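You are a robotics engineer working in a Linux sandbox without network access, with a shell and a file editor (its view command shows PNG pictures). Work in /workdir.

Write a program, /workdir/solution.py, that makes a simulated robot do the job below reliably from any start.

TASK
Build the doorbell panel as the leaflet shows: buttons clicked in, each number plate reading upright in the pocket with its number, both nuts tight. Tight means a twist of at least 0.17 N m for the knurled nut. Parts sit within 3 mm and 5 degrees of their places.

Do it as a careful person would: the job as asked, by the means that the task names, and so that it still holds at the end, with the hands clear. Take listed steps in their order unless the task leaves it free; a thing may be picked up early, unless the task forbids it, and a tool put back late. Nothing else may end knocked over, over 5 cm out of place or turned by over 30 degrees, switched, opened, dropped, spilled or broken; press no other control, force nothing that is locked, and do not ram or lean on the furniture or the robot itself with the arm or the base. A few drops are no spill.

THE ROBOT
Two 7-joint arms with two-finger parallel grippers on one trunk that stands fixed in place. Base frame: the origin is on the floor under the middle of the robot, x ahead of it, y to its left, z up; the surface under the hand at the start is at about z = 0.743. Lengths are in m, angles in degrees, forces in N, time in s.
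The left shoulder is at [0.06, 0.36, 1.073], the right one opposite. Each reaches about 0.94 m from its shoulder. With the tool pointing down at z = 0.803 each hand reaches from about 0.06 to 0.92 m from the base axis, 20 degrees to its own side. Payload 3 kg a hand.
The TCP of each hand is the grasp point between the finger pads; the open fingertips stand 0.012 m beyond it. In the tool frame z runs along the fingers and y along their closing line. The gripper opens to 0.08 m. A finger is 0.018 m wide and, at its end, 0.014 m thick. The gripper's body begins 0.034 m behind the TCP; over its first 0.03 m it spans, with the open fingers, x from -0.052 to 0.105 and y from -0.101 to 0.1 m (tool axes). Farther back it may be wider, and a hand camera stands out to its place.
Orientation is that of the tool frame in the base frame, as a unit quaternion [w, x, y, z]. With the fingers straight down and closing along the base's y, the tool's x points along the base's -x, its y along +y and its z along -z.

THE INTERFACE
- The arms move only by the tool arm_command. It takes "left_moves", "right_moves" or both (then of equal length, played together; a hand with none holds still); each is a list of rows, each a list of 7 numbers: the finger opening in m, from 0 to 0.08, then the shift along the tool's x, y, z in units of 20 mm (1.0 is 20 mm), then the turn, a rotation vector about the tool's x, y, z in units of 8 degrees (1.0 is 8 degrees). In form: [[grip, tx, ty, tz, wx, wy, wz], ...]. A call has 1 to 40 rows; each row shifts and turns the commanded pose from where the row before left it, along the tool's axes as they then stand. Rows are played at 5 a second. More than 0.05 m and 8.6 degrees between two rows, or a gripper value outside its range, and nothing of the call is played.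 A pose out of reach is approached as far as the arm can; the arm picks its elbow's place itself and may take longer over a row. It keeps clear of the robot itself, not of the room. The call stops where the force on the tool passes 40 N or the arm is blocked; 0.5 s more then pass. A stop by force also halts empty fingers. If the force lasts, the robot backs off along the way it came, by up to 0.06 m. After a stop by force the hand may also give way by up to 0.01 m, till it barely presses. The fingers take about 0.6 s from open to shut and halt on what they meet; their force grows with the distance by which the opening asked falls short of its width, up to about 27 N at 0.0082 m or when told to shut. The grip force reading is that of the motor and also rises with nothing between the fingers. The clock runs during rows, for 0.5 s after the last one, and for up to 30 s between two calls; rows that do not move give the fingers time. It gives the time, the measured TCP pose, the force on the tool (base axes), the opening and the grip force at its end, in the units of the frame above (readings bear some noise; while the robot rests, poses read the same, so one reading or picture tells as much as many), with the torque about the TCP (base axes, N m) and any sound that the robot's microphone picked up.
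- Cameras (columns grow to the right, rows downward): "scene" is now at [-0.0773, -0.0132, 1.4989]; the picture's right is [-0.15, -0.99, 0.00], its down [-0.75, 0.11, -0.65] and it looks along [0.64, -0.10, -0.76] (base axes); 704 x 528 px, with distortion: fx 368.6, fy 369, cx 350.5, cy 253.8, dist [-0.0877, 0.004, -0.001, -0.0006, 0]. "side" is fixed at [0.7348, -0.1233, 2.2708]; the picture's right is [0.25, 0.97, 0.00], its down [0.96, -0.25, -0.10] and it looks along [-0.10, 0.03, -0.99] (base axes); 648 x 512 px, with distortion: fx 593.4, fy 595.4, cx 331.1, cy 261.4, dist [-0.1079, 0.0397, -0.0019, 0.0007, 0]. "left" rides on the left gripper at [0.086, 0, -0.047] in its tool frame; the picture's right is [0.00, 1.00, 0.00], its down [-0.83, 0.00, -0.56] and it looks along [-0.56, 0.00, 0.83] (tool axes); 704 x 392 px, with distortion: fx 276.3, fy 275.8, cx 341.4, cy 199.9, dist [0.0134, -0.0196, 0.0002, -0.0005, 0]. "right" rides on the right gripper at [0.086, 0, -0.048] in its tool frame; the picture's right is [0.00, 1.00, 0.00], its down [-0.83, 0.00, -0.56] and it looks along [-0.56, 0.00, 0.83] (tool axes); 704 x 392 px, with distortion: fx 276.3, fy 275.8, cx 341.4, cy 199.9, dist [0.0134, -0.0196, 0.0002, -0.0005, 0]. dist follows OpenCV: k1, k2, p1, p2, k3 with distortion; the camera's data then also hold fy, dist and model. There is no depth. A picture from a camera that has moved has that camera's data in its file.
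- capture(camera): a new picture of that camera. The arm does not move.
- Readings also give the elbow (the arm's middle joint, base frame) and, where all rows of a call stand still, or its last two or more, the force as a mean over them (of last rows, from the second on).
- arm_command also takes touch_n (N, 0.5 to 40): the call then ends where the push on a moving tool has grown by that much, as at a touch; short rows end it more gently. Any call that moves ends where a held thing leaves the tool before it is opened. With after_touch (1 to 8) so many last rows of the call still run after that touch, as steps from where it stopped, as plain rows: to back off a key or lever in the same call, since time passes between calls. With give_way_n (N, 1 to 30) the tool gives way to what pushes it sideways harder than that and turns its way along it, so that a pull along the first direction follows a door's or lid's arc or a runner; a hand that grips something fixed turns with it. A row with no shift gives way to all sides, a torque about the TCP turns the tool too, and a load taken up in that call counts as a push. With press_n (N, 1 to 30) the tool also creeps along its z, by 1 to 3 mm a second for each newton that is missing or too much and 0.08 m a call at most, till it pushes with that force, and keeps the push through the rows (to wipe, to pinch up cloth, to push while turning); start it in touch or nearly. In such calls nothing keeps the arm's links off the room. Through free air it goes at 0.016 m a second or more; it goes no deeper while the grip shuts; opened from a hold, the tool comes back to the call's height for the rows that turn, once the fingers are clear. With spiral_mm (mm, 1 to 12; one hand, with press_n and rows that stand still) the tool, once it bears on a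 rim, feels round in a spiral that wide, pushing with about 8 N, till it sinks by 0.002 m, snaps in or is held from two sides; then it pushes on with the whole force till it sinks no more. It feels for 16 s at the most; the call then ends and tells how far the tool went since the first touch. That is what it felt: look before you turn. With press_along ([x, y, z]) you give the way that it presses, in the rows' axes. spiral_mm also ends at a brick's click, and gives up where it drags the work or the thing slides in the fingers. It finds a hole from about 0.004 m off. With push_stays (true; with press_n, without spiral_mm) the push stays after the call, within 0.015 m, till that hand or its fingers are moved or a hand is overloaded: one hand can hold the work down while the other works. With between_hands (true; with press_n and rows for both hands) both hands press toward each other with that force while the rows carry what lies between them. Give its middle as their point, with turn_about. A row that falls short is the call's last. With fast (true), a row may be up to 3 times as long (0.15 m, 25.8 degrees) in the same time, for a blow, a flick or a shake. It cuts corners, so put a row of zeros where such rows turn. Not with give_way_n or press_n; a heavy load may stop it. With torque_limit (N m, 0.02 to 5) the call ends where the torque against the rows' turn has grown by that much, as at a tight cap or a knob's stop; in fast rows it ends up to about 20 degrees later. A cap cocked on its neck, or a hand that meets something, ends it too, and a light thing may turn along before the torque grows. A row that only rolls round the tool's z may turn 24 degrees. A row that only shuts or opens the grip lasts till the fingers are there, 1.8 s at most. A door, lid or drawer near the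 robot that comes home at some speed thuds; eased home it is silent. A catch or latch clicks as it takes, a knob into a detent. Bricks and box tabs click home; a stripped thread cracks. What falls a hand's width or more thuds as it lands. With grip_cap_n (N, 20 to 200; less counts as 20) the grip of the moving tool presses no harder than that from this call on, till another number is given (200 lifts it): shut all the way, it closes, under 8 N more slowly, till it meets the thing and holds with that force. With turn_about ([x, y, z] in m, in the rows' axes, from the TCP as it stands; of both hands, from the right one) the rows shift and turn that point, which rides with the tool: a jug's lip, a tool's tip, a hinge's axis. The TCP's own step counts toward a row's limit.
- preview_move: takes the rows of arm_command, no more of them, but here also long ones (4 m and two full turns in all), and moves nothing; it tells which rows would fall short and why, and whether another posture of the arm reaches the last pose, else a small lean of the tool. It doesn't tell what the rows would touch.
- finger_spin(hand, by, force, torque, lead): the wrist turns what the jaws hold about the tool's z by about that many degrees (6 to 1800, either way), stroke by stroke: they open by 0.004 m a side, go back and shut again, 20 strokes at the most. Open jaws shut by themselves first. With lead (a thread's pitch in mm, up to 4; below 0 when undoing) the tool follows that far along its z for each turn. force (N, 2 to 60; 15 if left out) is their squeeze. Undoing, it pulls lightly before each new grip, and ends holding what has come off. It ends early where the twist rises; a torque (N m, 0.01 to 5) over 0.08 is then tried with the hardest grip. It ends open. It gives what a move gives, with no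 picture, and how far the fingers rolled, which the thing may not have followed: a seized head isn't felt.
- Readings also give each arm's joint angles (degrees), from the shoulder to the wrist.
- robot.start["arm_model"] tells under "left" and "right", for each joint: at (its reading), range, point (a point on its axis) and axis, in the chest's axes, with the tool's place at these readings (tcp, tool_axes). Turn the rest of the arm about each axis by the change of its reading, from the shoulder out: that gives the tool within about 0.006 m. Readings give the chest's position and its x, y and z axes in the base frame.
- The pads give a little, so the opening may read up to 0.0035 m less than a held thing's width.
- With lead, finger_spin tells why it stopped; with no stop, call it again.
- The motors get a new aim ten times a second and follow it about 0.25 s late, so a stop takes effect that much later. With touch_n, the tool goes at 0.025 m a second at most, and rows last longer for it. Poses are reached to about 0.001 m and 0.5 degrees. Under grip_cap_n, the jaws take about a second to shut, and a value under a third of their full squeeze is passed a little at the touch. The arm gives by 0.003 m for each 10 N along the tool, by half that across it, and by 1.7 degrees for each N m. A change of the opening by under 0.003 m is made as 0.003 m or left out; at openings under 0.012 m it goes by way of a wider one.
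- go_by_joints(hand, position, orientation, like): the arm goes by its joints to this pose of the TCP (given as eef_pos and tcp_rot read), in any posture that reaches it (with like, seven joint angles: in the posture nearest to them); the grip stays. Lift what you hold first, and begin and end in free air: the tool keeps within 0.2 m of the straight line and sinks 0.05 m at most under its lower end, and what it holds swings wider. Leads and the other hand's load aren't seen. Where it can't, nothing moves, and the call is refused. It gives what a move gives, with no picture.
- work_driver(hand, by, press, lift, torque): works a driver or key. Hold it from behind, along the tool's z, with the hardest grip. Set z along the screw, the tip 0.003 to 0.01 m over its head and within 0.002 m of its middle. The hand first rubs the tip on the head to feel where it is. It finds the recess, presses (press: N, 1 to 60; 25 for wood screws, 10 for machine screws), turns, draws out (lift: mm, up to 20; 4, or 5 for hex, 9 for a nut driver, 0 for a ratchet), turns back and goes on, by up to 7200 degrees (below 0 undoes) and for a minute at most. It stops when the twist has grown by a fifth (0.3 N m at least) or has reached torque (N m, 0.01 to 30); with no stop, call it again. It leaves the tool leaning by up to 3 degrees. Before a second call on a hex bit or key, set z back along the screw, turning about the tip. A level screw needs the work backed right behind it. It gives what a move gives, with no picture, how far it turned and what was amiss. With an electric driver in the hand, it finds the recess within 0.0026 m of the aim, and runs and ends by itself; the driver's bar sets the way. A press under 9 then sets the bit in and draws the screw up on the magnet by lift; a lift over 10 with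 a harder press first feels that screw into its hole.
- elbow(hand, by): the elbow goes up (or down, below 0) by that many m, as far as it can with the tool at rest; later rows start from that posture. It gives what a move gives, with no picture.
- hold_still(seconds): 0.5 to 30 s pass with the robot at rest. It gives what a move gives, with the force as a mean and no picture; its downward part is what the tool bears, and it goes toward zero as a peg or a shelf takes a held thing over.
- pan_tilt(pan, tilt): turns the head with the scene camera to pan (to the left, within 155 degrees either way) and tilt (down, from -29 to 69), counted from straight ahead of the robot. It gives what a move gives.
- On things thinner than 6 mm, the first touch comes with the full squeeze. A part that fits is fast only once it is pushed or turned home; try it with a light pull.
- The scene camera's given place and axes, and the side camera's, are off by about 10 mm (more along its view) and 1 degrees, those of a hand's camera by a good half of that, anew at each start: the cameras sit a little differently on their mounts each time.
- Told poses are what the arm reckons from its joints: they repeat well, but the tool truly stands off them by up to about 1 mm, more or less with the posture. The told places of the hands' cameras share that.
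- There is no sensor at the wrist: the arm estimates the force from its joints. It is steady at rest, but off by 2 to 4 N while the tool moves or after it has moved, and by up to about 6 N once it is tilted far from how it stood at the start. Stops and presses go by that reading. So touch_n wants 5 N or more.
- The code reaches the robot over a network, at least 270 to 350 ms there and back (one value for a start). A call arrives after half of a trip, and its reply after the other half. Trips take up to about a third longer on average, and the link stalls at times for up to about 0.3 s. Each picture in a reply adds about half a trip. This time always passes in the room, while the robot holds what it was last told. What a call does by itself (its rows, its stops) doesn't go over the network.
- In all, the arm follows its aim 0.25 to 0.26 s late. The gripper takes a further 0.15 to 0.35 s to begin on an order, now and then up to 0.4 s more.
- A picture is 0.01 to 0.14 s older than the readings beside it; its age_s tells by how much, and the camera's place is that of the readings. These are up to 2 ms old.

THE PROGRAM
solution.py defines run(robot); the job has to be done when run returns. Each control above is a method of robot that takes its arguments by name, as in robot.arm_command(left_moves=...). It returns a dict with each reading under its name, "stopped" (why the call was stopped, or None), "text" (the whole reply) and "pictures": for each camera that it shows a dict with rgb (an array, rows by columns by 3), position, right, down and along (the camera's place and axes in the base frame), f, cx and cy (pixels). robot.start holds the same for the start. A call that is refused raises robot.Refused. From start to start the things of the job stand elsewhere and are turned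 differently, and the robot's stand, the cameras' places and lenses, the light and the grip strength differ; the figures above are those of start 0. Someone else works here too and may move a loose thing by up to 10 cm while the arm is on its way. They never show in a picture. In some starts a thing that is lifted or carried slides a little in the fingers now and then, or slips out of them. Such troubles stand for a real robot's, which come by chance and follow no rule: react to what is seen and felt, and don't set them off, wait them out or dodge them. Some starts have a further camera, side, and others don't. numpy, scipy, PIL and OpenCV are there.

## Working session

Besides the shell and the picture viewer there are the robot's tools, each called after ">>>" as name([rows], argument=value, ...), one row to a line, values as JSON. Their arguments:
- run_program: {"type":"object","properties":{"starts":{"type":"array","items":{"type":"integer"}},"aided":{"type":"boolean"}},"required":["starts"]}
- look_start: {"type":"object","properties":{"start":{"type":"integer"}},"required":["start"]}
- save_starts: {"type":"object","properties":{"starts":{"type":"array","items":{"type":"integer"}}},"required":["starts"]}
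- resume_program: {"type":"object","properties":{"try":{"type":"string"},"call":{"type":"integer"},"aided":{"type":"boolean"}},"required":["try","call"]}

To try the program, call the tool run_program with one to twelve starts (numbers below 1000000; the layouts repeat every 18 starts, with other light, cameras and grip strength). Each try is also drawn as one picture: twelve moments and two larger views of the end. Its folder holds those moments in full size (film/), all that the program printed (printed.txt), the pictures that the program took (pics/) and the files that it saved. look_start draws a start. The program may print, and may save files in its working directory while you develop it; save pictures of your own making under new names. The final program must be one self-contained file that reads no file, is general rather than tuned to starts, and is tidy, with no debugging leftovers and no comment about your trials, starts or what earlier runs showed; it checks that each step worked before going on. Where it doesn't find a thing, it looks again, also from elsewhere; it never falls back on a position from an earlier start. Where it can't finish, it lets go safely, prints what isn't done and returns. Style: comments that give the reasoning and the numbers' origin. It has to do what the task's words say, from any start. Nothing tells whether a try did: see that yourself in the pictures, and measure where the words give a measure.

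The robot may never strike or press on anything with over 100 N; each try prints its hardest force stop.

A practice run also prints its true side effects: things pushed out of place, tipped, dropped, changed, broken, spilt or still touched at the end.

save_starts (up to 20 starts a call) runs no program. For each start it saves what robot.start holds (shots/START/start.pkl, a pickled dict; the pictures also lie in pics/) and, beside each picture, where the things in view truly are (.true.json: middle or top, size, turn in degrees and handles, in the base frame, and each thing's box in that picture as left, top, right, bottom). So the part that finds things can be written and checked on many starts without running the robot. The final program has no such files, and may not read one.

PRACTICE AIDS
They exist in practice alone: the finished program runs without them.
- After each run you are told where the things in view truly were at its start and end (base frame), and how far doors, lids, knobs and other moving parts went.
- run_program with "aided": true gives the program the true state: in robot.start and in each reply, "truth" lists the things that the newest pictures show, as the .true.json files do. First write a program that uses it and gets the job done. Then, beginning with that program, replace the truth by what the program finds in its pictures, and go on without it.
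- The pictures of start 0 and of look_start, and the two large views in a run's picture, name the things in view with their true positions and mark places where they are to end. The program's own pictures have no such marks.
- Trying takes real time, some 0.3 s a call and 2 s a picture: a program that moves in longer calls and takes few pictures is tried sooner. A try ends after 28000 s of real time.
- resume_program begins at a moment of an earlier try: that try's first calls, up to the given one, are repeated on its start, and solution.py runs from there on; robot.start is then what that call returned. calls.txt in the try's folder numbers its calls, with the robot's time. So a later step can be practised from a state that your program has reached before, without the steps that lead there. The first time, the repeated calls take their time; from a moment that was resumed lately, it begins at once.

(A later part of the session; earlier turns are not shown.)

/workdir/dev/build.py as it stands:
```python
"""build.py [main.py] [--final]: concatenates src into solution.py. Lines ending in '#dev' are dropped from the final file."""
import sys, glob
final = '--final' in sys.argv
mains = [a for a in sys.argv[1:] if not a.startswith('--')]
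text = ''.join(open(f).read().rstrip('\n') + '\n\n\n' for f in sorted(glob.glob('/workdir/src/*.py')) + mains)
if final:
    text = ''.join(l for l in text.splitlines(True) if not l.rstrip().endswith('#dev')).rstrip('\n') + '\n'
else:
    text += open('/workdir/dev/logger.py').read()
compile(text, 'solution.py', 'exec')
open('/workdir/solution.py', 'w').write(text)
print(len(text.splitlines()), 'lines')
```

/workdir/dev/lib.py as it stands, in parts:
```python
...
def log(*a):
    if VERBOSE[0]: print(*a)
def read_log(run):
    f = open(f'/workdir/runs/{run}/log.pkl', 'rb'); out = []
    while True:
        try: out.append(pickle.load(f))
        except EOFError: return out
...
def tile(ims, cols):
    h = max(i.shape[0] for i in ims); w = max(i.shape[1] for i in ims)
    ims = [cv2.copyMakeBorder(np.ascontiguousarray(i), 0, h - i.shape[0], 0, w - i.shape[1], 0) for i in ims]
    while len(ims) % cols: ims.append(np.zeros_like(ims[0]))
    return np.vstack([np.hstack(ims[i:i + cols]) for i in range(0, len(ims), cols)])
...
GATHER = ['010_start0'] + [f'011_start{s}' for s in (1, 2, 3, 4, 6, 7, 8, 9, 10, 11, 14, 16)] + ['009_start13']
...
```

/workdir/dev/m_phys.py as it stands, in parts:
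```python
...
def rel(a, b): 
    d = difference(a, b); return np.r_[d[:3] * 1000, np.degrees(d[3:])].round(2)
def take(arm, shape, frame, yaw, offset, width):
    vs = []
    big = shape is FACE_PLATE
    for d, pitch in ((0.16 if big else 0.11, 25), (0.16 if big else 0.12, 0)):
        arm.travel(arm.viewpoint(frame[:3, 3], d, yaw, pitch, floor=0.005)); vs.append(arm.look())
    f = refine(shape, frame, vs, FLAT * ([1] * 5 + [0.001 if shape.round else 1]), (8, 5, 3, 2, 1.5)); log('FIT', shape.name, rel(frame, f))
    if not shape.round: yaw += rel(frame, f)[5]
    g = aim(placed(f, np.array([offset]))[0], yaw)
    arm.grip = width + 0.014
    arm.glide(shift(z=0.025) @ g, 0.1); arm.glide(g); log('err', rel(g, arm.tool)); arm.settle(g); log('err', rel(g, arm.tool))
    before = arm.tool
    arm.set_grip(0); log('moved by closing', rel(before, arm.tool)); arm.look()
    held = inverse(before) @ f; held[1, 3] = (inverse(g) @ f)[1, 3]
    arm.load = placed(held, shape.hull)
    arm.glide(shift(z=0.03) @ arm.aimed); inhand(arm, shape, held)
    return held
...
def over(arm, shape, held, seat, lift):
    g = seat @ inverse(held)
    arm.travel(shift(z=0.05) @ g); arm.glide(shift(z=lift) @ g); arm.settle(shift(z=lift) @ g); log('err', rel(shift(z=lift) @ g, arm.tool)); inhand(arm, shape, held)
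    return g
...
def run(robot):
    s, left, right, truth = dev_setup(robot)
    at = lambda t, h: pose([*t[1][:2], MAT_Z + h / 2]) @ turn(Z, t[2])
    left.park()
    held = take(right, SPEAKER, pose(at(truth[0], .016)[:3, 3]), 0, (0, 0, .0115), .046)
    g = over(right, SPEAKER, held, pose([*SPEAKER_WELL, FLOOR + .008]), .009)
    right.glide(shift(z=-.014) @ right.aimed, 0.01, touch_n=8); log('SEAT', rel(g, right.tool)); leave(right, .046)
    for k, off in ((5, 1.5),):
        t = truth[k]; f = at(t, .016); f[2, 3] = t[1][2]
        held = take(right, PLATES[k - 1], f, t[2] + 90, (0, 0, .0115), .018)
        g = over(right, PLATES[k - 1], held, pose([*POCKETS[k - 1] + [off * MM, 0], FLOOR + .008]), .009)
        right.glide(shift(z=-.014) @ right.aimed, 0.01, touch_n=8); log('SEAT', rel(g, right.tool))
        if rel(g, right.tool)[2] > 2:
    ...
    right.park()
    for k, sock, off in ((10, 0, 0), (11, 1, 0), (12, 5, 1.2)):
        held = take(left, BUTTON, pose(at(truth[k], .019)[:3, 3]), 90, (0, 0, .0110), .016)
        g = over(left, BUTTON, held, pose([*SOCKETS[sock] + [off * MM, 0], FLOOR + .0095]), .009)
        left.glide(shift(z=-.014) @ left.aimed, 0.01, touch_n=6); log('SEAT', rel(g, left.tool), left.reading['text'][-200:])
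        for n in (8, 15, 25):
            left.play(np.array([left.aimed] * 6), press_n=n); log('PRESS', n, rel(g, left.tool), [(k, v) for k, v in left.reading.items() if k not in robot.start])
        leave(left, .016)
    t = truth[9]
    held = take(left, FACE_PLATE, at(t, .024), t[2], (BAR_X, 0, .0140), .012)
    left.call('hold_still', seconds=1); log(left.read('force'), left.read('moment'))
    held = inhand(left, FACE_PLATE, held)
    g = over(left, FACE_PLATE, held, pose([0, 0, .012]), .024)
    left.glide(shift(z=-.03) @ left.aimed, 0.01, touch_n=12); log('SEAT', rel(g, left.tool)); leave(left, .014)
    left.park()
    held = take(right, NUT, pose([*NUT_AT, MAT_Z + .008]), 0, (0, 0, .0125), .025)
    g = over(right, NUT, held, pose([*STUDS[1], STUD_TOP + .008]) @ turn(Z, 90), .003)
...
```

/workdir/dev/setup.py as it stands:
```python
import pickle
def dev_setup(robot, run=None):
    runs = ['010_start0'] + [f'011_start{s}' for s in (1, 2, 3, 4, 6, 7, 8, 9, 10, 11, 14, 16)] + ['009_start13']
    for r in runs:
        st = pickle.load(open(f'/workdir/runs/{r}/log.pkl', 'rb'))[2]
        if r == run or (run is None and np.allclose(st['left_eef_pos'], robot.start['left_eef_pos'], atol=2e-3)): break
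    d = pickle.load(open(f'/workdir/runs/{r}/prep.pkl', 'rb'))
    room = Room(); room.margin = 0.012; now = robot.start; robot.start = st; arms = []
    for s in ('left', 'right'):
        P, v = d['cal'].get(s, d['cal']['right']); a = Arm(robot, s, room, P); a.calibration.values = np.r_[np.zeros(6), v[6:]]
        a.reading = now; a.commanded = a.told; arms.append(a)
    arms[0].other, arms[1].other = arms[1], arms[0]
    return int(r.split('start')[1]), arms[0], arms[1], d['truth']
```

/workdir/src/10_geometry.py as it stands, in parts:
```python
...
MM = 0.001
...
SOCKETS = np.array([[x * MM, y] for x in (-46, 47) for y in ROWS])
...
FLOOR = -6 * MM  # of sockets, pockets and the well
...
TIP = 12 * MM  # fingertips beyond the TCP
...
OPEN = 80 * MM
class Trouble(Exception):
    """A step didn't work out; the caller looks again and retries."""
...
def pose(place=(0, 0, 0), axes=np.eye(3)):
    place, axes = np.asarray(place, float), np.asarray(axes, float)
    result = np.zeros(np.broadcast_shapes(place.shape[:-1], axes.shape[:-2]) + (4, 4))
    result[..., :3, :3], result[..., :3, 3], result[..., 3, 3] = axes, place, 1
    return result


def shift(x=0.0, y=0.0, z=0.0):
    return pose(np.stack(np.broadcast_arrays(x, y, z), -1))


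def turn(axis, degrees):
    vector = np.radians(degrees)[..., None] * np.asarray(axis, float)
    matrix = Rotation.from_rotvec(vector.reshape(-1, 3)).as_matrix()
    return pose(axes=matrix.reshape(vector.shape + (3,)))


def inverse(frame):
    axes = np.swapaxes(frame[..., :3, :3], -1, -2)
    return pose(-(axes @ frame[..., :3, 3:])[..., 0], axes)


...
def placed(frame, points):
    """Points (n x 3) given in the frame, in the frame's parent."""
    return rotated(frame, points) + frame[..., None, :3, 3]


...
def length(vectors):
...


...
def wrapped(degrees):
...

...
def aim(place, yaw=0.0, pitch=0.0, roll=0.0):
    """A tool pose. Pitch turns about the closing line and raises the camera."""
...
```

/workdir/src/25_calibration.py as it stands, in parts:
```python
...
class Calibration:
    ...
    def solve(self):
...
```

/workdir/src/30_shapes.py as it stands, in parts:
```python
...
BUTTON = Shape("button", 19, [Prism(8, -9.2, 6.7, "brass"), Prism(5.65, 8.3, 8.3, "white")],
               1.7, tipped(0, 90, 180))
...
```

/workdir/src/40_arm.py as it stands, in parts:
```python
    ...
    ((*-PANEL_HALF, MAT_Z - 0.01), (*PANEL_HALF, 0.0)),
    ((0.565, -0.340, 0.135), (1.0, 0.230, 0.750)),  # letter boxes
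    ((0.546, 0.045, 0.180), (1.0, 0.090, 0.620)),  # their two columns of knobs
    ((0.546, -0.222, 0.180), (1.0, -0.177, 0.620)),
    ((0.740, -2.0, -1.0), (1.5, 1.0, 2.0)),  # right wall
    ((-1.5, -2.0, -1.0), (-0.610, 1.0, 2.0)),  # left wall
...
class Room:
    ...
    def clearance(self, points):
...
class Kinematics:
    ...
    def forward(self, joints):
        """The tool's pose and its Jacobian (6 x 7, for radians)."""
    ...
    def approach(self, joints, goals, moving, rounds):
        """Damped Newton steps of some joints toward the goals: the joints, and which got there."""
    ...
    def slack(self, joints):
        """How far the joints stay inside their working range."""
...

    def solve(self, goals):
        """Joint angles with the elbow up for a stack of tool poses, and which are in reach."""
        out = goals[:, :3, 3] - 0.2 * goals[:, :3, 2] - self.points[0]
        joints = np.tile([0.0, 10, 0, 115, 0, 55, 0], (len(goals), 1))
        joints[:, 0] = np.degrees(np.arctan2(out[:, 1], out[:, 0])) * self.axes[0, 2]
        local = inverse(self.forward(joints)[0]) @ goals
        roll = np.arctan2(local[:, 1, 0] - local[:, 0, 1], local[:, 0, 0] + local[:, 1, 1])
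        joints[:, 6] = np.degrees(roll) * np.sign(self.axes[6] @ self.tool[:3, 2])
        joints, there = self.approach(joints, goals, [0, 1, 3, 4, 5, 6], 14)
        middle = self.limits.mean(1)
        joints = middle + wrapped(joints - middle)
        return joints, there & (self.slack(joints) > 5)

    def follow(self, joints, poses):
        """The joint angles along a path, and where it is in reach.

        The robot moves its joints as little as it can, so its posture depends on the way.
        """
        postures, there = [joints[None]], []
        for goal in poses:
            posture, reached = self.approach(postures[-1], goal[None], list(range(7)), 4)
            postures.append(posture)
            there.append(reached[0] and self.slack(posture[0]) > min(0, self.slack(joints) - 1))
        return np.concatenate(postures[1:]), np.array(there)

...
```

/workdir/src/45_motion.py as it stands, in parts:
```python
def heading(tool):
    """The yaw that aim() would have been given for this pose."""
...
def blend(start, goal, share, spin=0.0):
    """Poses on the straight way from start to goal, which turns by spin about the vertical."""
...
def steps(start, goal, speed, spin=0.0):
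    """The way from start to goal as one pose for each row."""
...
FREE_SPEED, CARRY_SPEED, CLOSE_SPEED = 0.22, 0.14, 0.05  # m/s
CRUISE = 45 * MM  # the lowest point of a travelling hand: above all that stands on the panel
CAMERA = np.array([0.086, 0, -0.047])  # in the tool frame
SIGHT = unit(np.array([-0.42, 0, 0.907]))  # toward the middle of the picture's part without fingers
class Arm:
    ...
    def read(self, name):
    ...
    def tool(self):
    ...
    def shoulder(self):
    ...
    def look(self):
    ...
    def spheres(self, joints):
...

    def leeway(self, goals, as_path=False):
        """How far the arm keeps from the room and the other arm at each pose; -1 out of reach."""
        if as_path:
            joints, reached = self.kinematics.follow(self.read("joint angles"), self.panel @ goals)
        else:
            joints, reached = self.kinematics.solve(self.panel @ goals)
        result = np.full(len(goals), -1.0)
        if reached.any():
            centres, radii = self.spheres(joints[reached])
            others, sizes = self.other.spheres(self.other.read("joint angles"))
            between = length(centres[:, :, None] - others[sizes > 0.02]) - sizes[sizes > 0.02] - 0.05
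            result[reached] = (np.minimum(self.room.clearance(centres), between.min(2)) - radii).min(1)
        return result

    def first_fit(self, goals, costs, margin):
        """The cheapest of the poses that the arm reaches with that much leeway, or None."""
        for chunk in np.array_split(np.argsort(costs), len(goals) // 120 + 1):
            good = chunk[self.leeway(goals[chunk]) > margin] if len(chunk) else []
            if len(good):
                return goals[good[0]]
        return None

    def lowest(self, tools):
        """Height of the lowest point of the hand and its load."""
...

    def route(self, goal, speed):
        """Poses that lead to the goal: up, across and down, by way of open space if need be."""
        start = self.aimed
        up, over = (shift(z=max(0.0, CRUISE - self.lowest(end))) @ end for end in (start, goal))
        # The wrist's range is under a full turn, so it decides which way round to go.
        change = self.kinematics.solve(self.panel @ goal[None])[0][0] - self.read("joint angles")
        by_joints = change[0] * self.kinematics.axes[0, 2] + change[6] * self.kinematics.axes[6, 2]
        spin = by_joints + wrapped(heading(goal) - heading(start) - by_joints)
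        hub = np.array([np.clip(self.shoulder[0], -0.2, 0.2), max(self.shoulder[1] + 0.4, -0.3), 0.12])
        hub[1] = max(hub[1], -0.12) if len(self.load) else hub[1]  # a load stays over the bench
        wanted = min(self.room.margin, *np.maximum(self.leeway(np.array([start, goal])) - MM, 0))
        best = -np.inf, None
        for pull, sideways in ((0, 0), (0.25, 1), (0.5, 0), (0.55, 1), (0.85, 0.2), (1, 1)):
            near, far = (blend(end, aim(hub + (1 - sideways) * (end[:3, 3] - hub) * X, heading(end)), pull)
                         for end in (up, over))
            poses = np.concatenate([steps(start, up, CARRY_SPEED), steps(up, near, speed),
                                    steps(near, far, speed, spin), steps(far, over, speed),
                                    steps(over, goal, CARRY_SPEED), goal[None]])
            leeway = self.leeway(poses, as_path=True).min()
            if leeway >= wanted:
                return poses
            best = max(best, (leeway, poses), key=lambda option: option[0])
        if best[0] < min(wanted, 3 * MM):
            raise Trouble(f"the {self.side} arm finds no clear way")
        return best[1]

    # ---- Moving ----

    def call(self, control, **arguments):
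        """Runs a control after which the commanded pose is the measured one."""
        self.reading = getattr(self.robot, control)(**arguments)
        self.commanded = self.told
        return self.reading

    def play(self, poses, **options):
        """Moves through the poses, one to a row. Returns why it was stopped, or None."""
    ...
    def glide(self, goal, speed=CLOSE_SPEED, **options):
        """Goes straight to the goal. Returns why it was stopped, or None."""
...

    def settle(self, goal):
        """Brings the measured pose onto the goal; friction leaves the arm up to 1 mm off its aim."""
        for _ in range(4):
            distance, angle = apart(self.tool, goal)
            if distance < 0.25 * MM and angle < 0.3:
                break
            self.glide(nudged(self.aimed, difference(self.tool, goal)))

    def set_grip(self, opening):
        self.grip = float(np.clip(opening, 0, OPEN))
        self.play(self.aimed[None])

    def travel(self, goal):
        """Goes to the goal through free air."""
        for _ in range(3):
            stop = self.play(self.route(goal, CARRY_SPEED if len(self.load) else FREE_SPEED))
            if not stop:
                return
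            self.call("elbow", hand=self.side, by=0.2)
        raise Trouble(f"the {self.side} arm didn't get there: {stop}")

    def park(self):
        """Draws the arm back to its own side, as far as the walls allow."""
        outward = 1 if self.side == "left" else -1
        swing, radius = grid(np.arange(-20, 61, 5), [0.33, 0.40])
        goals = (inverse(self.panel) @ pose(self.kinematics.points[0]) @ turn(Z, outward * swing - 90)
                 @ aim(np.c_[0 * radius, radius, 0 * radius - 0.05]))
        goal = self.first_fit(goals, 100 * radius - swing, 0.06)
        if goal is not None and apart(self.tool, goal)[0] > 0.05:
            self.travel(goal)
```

View /workdir/tmp/a.png

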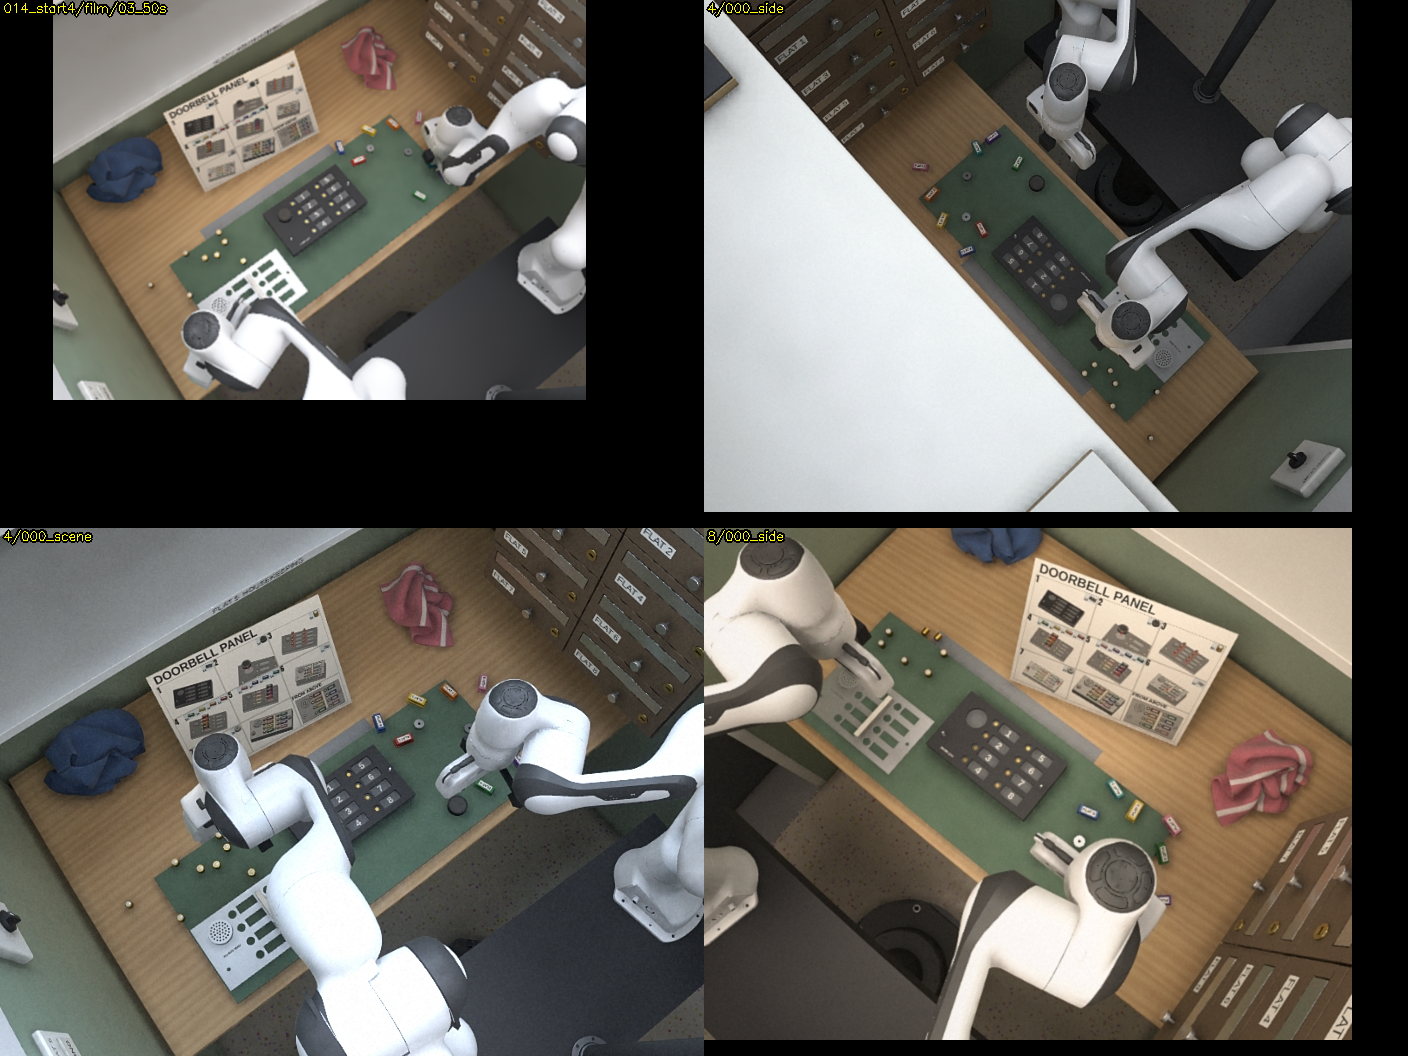

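```bash
cd /workdir && python3 - <<'E'
exec(open('dev/lib.py').read())
for run in GATHER[1:9]:
    L=read_log(run)
    for i,(n,k,o) in enumerate(L):
        if n=='go_by_joints':
            s=k['hand']; print(run[4:],s[0],np.round(L[i-1][2][s+'_joint angles']).astype(int),np.round(k['like']).astype(int),np.round(o[s+'_joint angles']).astype(int) if isinstance(o,dict) else o, round(o['time_s']-L[i-1][2]['time_s'],1))
E
cat > dev/m_elbow.py <<'E'
def run(robot):
    s, left, right, truth = dev_setup(robot)
    arm = right; arm.travel(aim((0.25, -0.05, 0.08), 0))
    goal = arm.told; q = arm.kinematics.solve(goal[None])[0]
    for j3 in (-15, -30, -50, 0, -30):
        q[0, 2] = j3; q = arm.kinematics.approach(q, goal[None], [0, 1, 3, 4, 5, 6], 20)[0]
        try: arm.call('go_by_joints', hand=arm.side, position=goal[:3, 3].tolist(), orientation=np.roll(Rotation.from_matrix(goal[:3, :3]).as_quat(), 1).tolist(), like=q[0].tolist())
        except robot.Refused: pass
        log('ik', q[0].round(), placed(inverse(arm.panel), [arm.read('elbow')]))
    for by in (-0.005, -0.01, 0.1, -0.005, -0.01, 0.1):
        arm.call('elbow', hand='right', by=by); log(placed(inverse(arm.panel), [arm.read('elbow')]))
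E
python3 dev/build.py dev/setup.py dev/m_elbow.py
```

```text
start1 r [18 46 14 74 -6 70 25] [28 45  0 75  4 70 20] [27 45  0 74  4 70 20] 1.4
start1 l [25 50  8 68  0 71 36] [30 49  0 68  6 71 33] [30 49  0 68  6 71 33] 1.3
start2 r [24 44 12 79 -4 68 30] [33 43  0 79  5 68 25] [32 43  1 79  5 68 25] 1.4
start2 l [20 36 10 91  0 62 34] [28 36  0 91  6 62 30] [28 36  0 90  6 62 30] 1.4
start3 r [11 45  9 74 -3 70 26] [17 45  0 74  4 70 22] [17 45  0 74  4 70 22] 1.3
start3 l [31 62  4 47 11 64 22] [33 63  0 46 15 65 20] [33 62  1 47 14 65 21] 1.2
start4 r [32 48  8 68  0 72 35] [37 48  0 68  6 72 32] [36 48  1 68  6 72 32] 1.3
start4 l [ 18  30   7 100   2  60  26] [ 24  29   0 100   6  60  24] [ 23  29   1 100   5  60  24] 1.4
start6 r [24 59  5 52  0 79 22] [27 58  0 52  4 79 21] [26 58  1 52  3 79 21] 1.1
start6 l [25 62  6 45  0 81 33] [27 62  0 45  5 81 31] [27 62  1 45  4 81 31] 1.2
start7 r [16 42 12 82 -3 66 30] [25 41  0 82  5 66 26] [24 42  1 82  5 66 26] 1.4
start7 l [33 55  0 57  5 76 28] [33 55  0 57  5 76 28] [33 55  0 57  5 76 28] 1.1
start8 r [26 58 10 54 -3 77 32] [31 57  0 54  5 77 29] [31 57  0 54  5 78 29] 1.4
start8 l [20 45  8 76 -1 68 27] [25 45  0 76  5 68 24] [25 45  0 76  5 68 24] 1.3
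start9 r [32 66  4 43  6 56 23] [34 66  0 43 11 56 21] [33 66  1 43 10 56 21] 1.2
start9 l [11 55  7 57 -2 77 23] [15 55  0 57  4 77 21] [14 55  2 57  2 77 21] 1.2
1045 lines
```

>>> run_program(starts=[4], aided=true)

```text
start 4: the program ran to its end; ended at 19 s after 12 calls; force stops 0; side effects: none; picture: runs/015_start4/film.png
truly, at the start (base frame, m): round speaker middle [0.442, -0.099, 0.765], turned -174.0 degrees; number plate middle [0.65, -0.095, 0.765], turned 79.0 degrees; number plate middle [0.695, -0.269, 0.765], turned -170.0 degrees; number plate middle [0.721, -0.188, 0.765], turned 29.0 degrees; number plate middle [0.443, -0.182, 0.765], turned 23.0 degrees; number plate middle [0.506, -0.295, 0.765], turned -104.0 degrees; number plate middle [0.721, -0.073, 0.765], turned 162.0 degrees; number plate middle [0.449, -0.292, 0.765], turned 178.0 degrees; number plate middle [0.67, -0.361, 0.756], turned -46.0 degrees; face plate middle [0.466, 0.416, 0.769], turned -87.0 degrees; bell button middle [0.631, 0.436, 0.766], turned -112.0 degrees; bell button middle [0.688, 0.511, 0.766], turned -28.0 degrees; bell button middle [0.689, 0.396, 0.766], turned -48.0 degrees; bell button middle [0.572, 0.38, 0.766], turned 48.0 degrees; bell button middle [0.643, 0.471, 0.766], turned -120.0 degrees; bell button middle [0.571, 0.562, 0.766], turned 129.0 degrees
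truly, at the end (base frame, m): round speaker middle [0.442, -0.099, 0.765], turned -174.0 degrees; number plate middle [0.65, -0.095, 0.765], turned 79.0 degrees; number plate middle [0.695, -0.269, 0.765], turned -170.0 degrees; number plate middle [0.721, -0.188, 0.765], turned 29.0 degrees; number plate middle [0.443, -0.182, 0.765], turned 23.0 degrees; number plate middle [0.506, -0.295, 0.765], turned -104.0 degrees; number plate middle [0.721, -0.073, 0.765], turned 162.0 degrees; number plate middle [0.449, -0.292, 0.765], turned 178.0 degrees; number plate middle [0.67, -0.361, 0.756], turned -46.0 degrees; face plate middle [0.466, 0.416, 0.769], turned -87.0 degrees; bell button middle [0.631, 0.436, 0.766], turned -112.0 degrees; bell button middle [0.688, 0.511, 0.766], turned -28.0 degrees; bell button middle [0.689, 0.396, 0.766], turned -48.0 degrees; bell button middle [0.572, 0.38, 0.766], turned 48.0 degrees; bell button middle [0.643, 0.471, 0.766], turned -120.0 degrees; bell button middle [0.571, 0.562, 0.766], turned 129.0 degrees
real 22 cpu 0 sim 19 calls 12
```

```bash
cd /workdir && cut -c1-220 runs/015_start4/trace.txt | sed 's/F .*q /q /'
```

```text
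[1 2s]     arm_command {'right_moves': 7} [0.5495, -0.1373, 0.8663] q [22, 17, 2, 130, -1, 32, 23] | 
[2 4s]     go_by_joints {'hand': 'right'} [0.5495, -0.1371, 0.8664] q [41, 18, -16, 130, 9, 33, 15] | 
[2 4s] ik [ 40.  18. -15. 130.   8.  33.  16.] [[ 0.3606 -0.3997  0.5638]]
[3 5s]     go_by_joints {'hand': 'right'} [0.5495, -0.1371, 0.8664] q [55, 20, -30, 130, 18, 34, 9] | 
[3 5s] ik [ 55.  20. -30. 130.  18.  34.  10.] [[ 0.3359 -0.4103  0.5599]]
[4 7s]     go_by_joints {'hand': 'right'} [0.5499, -0.1372, 0.8668] q [73, 26, -48, 128, 31, 38, 0] | 
[4 7s] ik [ 76.  27. -50. 128.  34.  38.  -1.] [[ 0.292  -0.4284  0.547 ]]
[5 9s]     go_by_joints {'hand': 'right'} [0.5498, -0.1372, 0.8668] q [24, 17, 0, 130, 0, 32, 22] | 
[5 9s] ik [ 24.  17.   0. 130.   0.  33.  22.] [[ 0.3861 -0.3898  0.5649]]
[6 11s]     go_by_joints {'hand': 'right'} [0.5496, -0.1375, 0.8662] q [55, 20, -30, 130, 18, 34, 10] | 
[6 11s] ik [ 55.  20. -30. 130.  18.  34.  10.] [[ 0.335  -0.4102  0.5599]]
[7 12s]     elbow {'hand': 'right', 'by': -0.005} [0.5494, -0.1372, 0.8662] q [55, 20, -30, 130, 17, 34, 10] | 
[7 12s] [[ 0.335  -0.4102  0.5599]]
[8 14s]     elbow {'hand': 'right', 'by': -0.01} [0.5494, -0.1372, 0.8663] q [66, 23, -40, 129, 25, 36, 4] | 
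[8 14s] [[ 0.3115 -0.4204  0.5537]]
[9 15s]     elbow {'hand': 'right', 'by': 0.1} [0.5494, -0.1371, 0.8663] q [60, 21, -35, 130, 21, 34, 8] | {'right hand out of reach, approached as far as the arm can': 'row 1'}
[9 15s] [[ 0.3257 -0.415   0.558 ]]
[10 16s]     elbow {'hand': 'right', 'by': -0.005} [0.5494, -0.1372, 0.8662] q [60, 21, -35, 130, 21, 34, 8] | 
[10 16s] [[ 0.3257 -0.415   0.558 ]]
[11 18s]     elbow {'hand': 'right', 'by': -0.01} [0.5494, -0.1371, 0.8662] q [67, 23, -41, 129, 26, 36, 4] | 
[11 18s] [[ 0.3105 -0.421   0.5537]]
[12 19s]     elbow {'hand': 'right', 'by': 0.1} [0.5496, -0.1372, 0.8664] q [59, 21, -34, 130, 20, 34, 8] | {'right hand out of reach, approached as far as the arm can': 'row 1'}
[12 19s] [[ 0.3279 -0.4139  0.5586]]
```

```bash
cd /workdir && python3 - <<'E'
s=open('src/40_arm.py').read()
s=s.replace('''    ((0.565, -0.340, 0.135), (1.0, 0.230, 0.750)),  # letter boxes
    ((0.546, 0.045, 0.180), (1.0, 0.090, 0.620)),  # their two columns of knobs
    ((0.546, -0.222, 0.180), (1.0, -0.177, 0.620)),
''','''    ((0.558, -0.348, 0.135), (1.0, 0.230, 0.750)),  # letter boxes
    ((0.546, 0.045, 0.180), (1.0, 0.090, 0.620)),  # their two columns of knobs
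    ((0.546, -0.222, 0.180), (1.0, -0.177, 0.620)),
''')
a=s.index("    def solve(self, goals):"); b=s.index("    def follow(")
s=s[:a]+'''    def solve(self, goals, tuck=0.0):
        """Joint angles for a stack of tool poses, and which of them are in reach.

        The third joint is set by tuck: at zero the elbow is up, above zero it leans inward.
        """
        out = goals[:, :3, 3] - 0.2 * goals[:, :3, 2] - self.points[0]
        joints = np.tile([0.0, 10, -tuck, 115, 0, 55, 0], (len(goals), 1))
        joints[:, 0] = np.degrees(np.arctan2(out[:, 1], out[:, 0])) * self.axes[0, 2] + tuck
        local = inverse(self.forward(joints)[0]) @ goals
        roll = np.arctan2(local[:, 1, 0] - local[:, 0, 1], local[:, 0, 0] + local[:, 1, 1])
        joints[:, 6] = np.degrees(roll) * np.sign(self.axes[6] @ self.tool[:3, 2])
        joints, there = self.approach(joints, goals, [0, 1, 3, 4, 5, 6], 14)
        middle = self.limits.mean(1)
        joints = middle + wrapped(joints - middle)
        return joints, there & (self.slack(joints) > 5)

'''+s[b:]
open('src/40_arm.py','w').write(s)
s=open('src/45_motion.py').read()
a=s.index("    def leeway(self"); b=s.index("    def first_fit(")
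s=s[:a]+'''    def room_around(self, joints, reached):
        """How far each posture keeps from the room and the other arm; -1 out of reach."""
        result = np.full(len(joints), -1.0)
        if reached.any():
            centres, radii = self.spheres(joints[reached])
            others, sizes = self.other.spheres(self.other.read("joint angles"))
            # The large spheres, grown by 0.06 m, cover the other gripper too.
            large = sizes > 0.02
            between = length(centres[:, :, None] - others[large]) - sizes[large] - 0.06
            result[reached] = (np.minimum(self.room.clearance(centres), between.min(2)) - radii).min(1)
        return result

    def leeway(self, goals):
        """The room around the arm at each pose, with the elbow tucked in where that helps."""
        result = self.room_around(*self.kinematics.solve(self.panel @ goals))
        tight = (result > -0.08) & (result < 0.03)
        if tight.any():
            tucked = self.room_around(*self.kinematics.solve(self.panel @ goals[tight], TUCK))
            result[tight] = np.maximum(result[tight], tucked)
        return result

'''+s[b:]
a=s.index("    def route(self"); b=s.index("    # ---- Moving ----")
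s=s[:a]+'''    def routes(self, goal):
        """Ways to the goal, the shortest first: up, across by way of open space, and down.

        Each is a first leg, a posture to take after it (or None), and a second leg.
        """
        speed = CARRY_SPEED if len(self.load) else FREE_SPEED
        start = self.aimed
        up, over = (shift(z=max(0.0, CRUISE - self.lowest(end))) @ end for end in (start, goal))
        # The wrist's range is under a full turn, so it decides which way round to go.
        change = self.kinematics.solve(self.panel @ goal[None])[0][0] - self.read("joint angles")
        by_joints = (change[0] + change[2]) * self.kinematics.axes[0, 2] + change[6] * self.kinematics.axes[6, 2]
        spin = by_joints + wrapped(heading(goal) - heading(start) - by_joints)
        hub = np.array([np.clip(self.shoulder[0], -0.2, 0.2), max(self.shoulder[1] + 0.4, -0.3), 0.12])
        hub[1] = max(hub[1], -0.12) if len(self.load) else hub[1]  # a load stays over the bench
        for pull, sideways in ((0, 0), (0.25, 1), (0.5, 0), (0.55, 1), (0.85, 0.2), (1, 1)):
            near, far = (blend(end, aim(hub + (1 - sideways) * (end[:3, 3] - hub) * X, heading(end)), pull)
                         for end in (up, over))
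            first = np.concatenate([steps(start, up, CARRY_SPEED), steps(up, near, speed),
                                    steps(near, far, speed, spin)])
            second = np.concatenate([steps(far, over, speed), steps(over, goal, CARRY_SPEED), goal[None]])
            yield first, None, second
            for tuck in (TUCK / 4, TUCK):
                posture, reached = self.kinematics.solve(self.panel @ far[None], tuck)
                if reached[0]:
                    yield first, posture[0], second

    def route(self, goal, onward):
        """The first way that is clear, together with the poses that are to follow it."""
        joints = self.read("joint angles")
        here = self.room_around(joints[None], np.array([True]))[0]
        there = self.leeway(np.array([goal, *onward])).min()
        best = -np.inf, None
        for first, posture, second in self.routes(goal):
            early = self.kinematics.follow(joints, self.panel @ np.array([self.aimed, *first]))
            late = self.kinematics.follow(early[0][-1] if posture is None else posture,
                                          self.panel @ np.array([*second, *onward]))
            # Near its ends a way can't be roomier than they are.
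            spare = min(self.room_around(*early).min() - min(self.room.margin, here - MM, there - MM),
                        self.room_around(*late).min() - min(self.room.margin, max(there - MM, 3 * MM)))
            drifted = posture is None and not -TUCK - 15 < late[0][-1, 2] < 30
            if spare >= 0 and not drifted:
                return first, posture, second
            if spare > best[0]:
                best = spare, (first, posture, second)
        if best[0] < -max(min(self.room.margin, here, there) - 4 * MM, MM):
            raise Trouble(f"the {self.side} arm finds no clear way")
        return best[1]

'''+s[b:]
a=s.index("    def settle(self"); b=s.index("    def set_grip(")
s=s[:a]+s[b:]
a=s.index("    def travel(self"); b=s.index("    def park(")
s=s[:a]+'''    def take_posture(self, joints):
        """Swings the elbow while the tool stays where it is."""
        goal = self.commanded
        quaternion = np.roll(Rotation.from_matrix(goal[:3, :3]).as_quat(), 1)
        try:
            self.call("go_by_joints", hand=self.side, position=goal[:3, 3].tolist(),
                      orientation=quaternion.tolist(), like=joints.tolist())
        except self.robot.Refused as refusal:
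            return str(refusal)
        return self.reading["stopped"]

    def travel(self, goal, *onward):
        """Goes to the goal through free air, in a posture that also suits the onward poses."""
        for _ in range(3):
            first, posture, second = self.route(goal, onward)
            if posture is None:
                stop = self.play(np.concatenate([first, second]))
            else:
                stop = self.play(first) or self.take_posture(posture) or self.play(second)
            if not stop:
                return
        raise Trouble(f"the {self.side} arm didn't get there: {stop}")

'''+s[b:]
s=s.replace("CAMERA = np.array","TUCK = 40  # degrees of the third joint that take the elbow away from the walls\nCAMERA = np.array")
open('src/45_motion.py','w').write(s)
s=open('dev/m_phys.py').read()
s=s.replace("; log('err', rel(g, arm.tool)); arm.settle(g)","").replace(" arm.settle(shift(z=lift) @ g);","")
a=s.index("    left.park()\n"); b=s.index("    t = truth[9]")
s=s[:a]+'''    left.room.leaflet = shift(y=0.22) @ turn(X, -20)
    for k, sock, off in ((12, 5, 0), (13, 6, 0)):
        held = take(left, BUTTON, pose(at(truth[k], .019)[:3, 3]), 90, (0, 0, .0110), .016)
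        g = over(left, BUTTON, held, pose([*SOCKETS[sock] + [off * MM, 0], FLOOR + .0095]), .009)
        left.glide(shift(z=-.014) @ left.aimed, 0.01, touch_n=6); log('SEAT', rel(g, left.tool))
        left.set_grip(.02); left.load = np.zeros((0, 3)); top = aim([*SOCKETS[sock], .013 + TIP], 90)
        left.glide(shift(z=.006) @ top); left.set_grip(0); left.look()
        left.glide(shift(z=-.01) @ top, 0.01, touch_n=5); log('TOP', rel(top, left.tool))
        if k == 12:
            for z in range(0, -10, -1):
                left.glide(shift(z=z * MM) @ top); log('PUSH', z, rel(top, left.tool)[:3], left.read('force'))
        else:
            left.glide(shift(z=-.015) @ top, 0.01, touch_n=30); log('PRESSED', rel(top, left.tool))
        left.glide(shift(z=.005) @ top); left.glide(shift(z=-.01) @ top, 0.01, touch_n=5); log('TOP', rel(top, left.tool)); left.glide(shift(z=.005) @ top); left.look()
        left.grip = OPEN
'''+s[b:]
s=s.replace("dev_setup(robot)","dev_setup(robot, '011_start4')").replace("    vs = []\n","    vs = []; arm.grip = OPEN\n")
open('dev/m_phys.py','w').write(s)
E
python3 dev/build.py dev/setup.py dev/m_phys.py; grep -n '^\[11[01] ' runs/014_start4/trace.txt | cut -c1-160
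```

```text
1131 lines
148:[110 176s]     arm_command {'left_moves': 5} [0.6024, 0.1606, 0.8387] F [-0.2, -0.5, 0.4] gap 0.0199 0.0 q [28, 26, -7, 121, 5, 33, 110] |  
```

>>> resume_program(try="014_start4", call=110, aided=true)

```text
start 4: the program ran to its end; ended at 346 s after 97 calls; force stops 4, the hardest at 57 N; side effects: none; picture: runs/016_start4/film.png
truly, at the start (base frame, m): round speaker middle [0.442, -0.099, 0.765], turned -174.0 degrees; number plate middle [0.65, -0.095, 0.765], turned 79.0 degrees; number plate middle [0.695, -0.269, 0.765], turned -170.0 degrees; number plate middle [0.721, -0.188, 0.765], turned 29.0 degrees; number plate middle [0.443, -0.182, 0.765], turned 23.0 degrees; number plate middle [0.506, -0.295, 0.765], turned -104.0 degrees; number plate middle [0.721, -0.073, 0.765], turned 162.0 degrees; number plate middle [0.449, -0.292, 0.765], turned 178.0 degrees; number plate middle [0.67, -0.361, 0.756], turned -46.0 degrees; face plate middle [0.466, 0.416, 0.769], turned -87.0 degrees; bell button middle [0.631, 0.436, 0.766], turned -112.0 degrees; bell button middle [0.688, 0.511, 0.766], turned -28.0 degrees; bell button middle [0.689, 0.396, 0.766], turned -48.0 degrees; bell button middle [0.572, 0.38, 0.766], turned 48.0 degrees; bell button middle [0.643, 0.471, 0.766], turned -120.0 degrees; bell button middle [0.571, 0.562, 0.766], turned 129.0 degrees
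truly, at the end (base frame, m): round speaker middle [0.619, 0.204, 0.789], turned -174.0 degrees; number plate middle [0.65, -0.095, 0.765], turned 79.0 degrees; number plate middle [0.695, -0.269, 0.765], turned -170.0 degrees; number plate middle [0.721, -0.188, 0.765], turned 29.0 degrees; number plate middle [0.443, -0.182, 0.765], turned 23.0 degrees; number plate middle [0.645, 0.032, 0.789], turned -87.0 degrees; number plate middle [0.721, -0.073, 0.765], turned 162.0 degrees; number plate middle [0.449, -0.292, 0.765], turned 178.0 degrees; number plate middle [0.67, -0.361, 0.756], turned -46.0 degrees; face plate middle [0.587, 0.113, 0.799], turned -87.0 degrees; bell button middle [0.639, 0.163, 0.791], turned -116.0 degrees; bell button middle [0.603, 0.161, 0.791], turned -30.0 degrees; bell button middle [0.607, 0.068, 0.79], turned -50.0 degrees; bell button middle [0.571, 0.067, 0.79], turned 48.0 degrees; bell button middle [0.643, 0.471, 0.766], turned -120.0 degrees; bell button middle [0.571, 0.562, 0.766], turned 129.0 degrees
real 453 cpu 1 sim 346 calls 97
```

```bash
cd /workdir && ls && ls src dev && wc -l src/*.py dev/*.py && cat dev/tr.sh && ls -d */ | head -50; ls runs tries 2>/dev/null | head -50
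```

```text
dev
pics
runs
shots
solution.py
src
start0
tmp
dev:
ba.py
ba2.py
ba_lin.py
base0.py
build.py
fing.py
lib.py
logger.py
m_close.py
m_elbow.py
m_gather.py
m_phys.py
mont.py
prep.py
room.py
room2.py
room3.py
setup.py
t_cal0.py
t_cal1.py
t_dims.py
t_dims2.py
t_dry.py
t_null.py
t_panel.py
tr.sh
vis0.py

src:
10_geometry.py
20_view.py
25_calibration.py
30_shapes.py
32_fit.py
40_arm.py
45_motion.py
  158 src/10_geometry.py
  217 src/20_view.py
   59 src/25_calibration.py
  135 src/30_shapes.py
   36 src/32_fit.py
  167 src/40_arm.py
  241 src/45_motion.py
   59 dev/ba.py
   27 dev/ba2.py
   59 dev/ba_lin.py
   38 dev/base0.py
   12 dev/build.py
   19 dev/fing.py
   72 dev/lib.py
   41 dev/logger.py
   12 dev/m_close.py
   11 dev/m_elbow.py
   42 dev/m_gather.py
   58 dev/m_phys.py
   15 dev/mont.py
   18 dev/prep.py
   32 dev/room.py
   30 dev/room2.py
   19 dev/room3.py
   13 dev/setup.py
   17 dev/t_cal0.py
   27 dev/t_cal1.py
   31 dev/t_dims.py
   13 dev/t_dims2.py
    7 dev/t_dry.py
   23 dev/t_null.py
   16 dev/t_panel.py
   26 dev/vis0.py
 1750 total
#!/bin/bash
# shows a trace without the plain moves
grep -v "arm_command {'[a-z]*_moves': [0-9]*} .*|  *$" /workdir/runs/$1/trace.txt | grep '^\[' | sed "s/arm_command//; s/'[a-z]*_moves': //; s/q \[[^]]*\]//; s/  */ /g; s/} \[[^]]*\]/}/; s/; the commanded pose now lies.*got//" | cut -c1-${2:-260}
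dev/
pics/
runs/
shots/
src/
start0/
tmp/
runs:
002_start1
003_start0
008_start0
008_start36
008_start54
009_start0
009_start13
009_start9
010_start0
011_start1
011_start10
011_start11
011_start14
011_start16
011_start2
011_start3
011_start4
011_start6
011_start7
011_start8
011_start9
012_start3
012_start6
013_start4
014_start4
015_start4
016_start4
```

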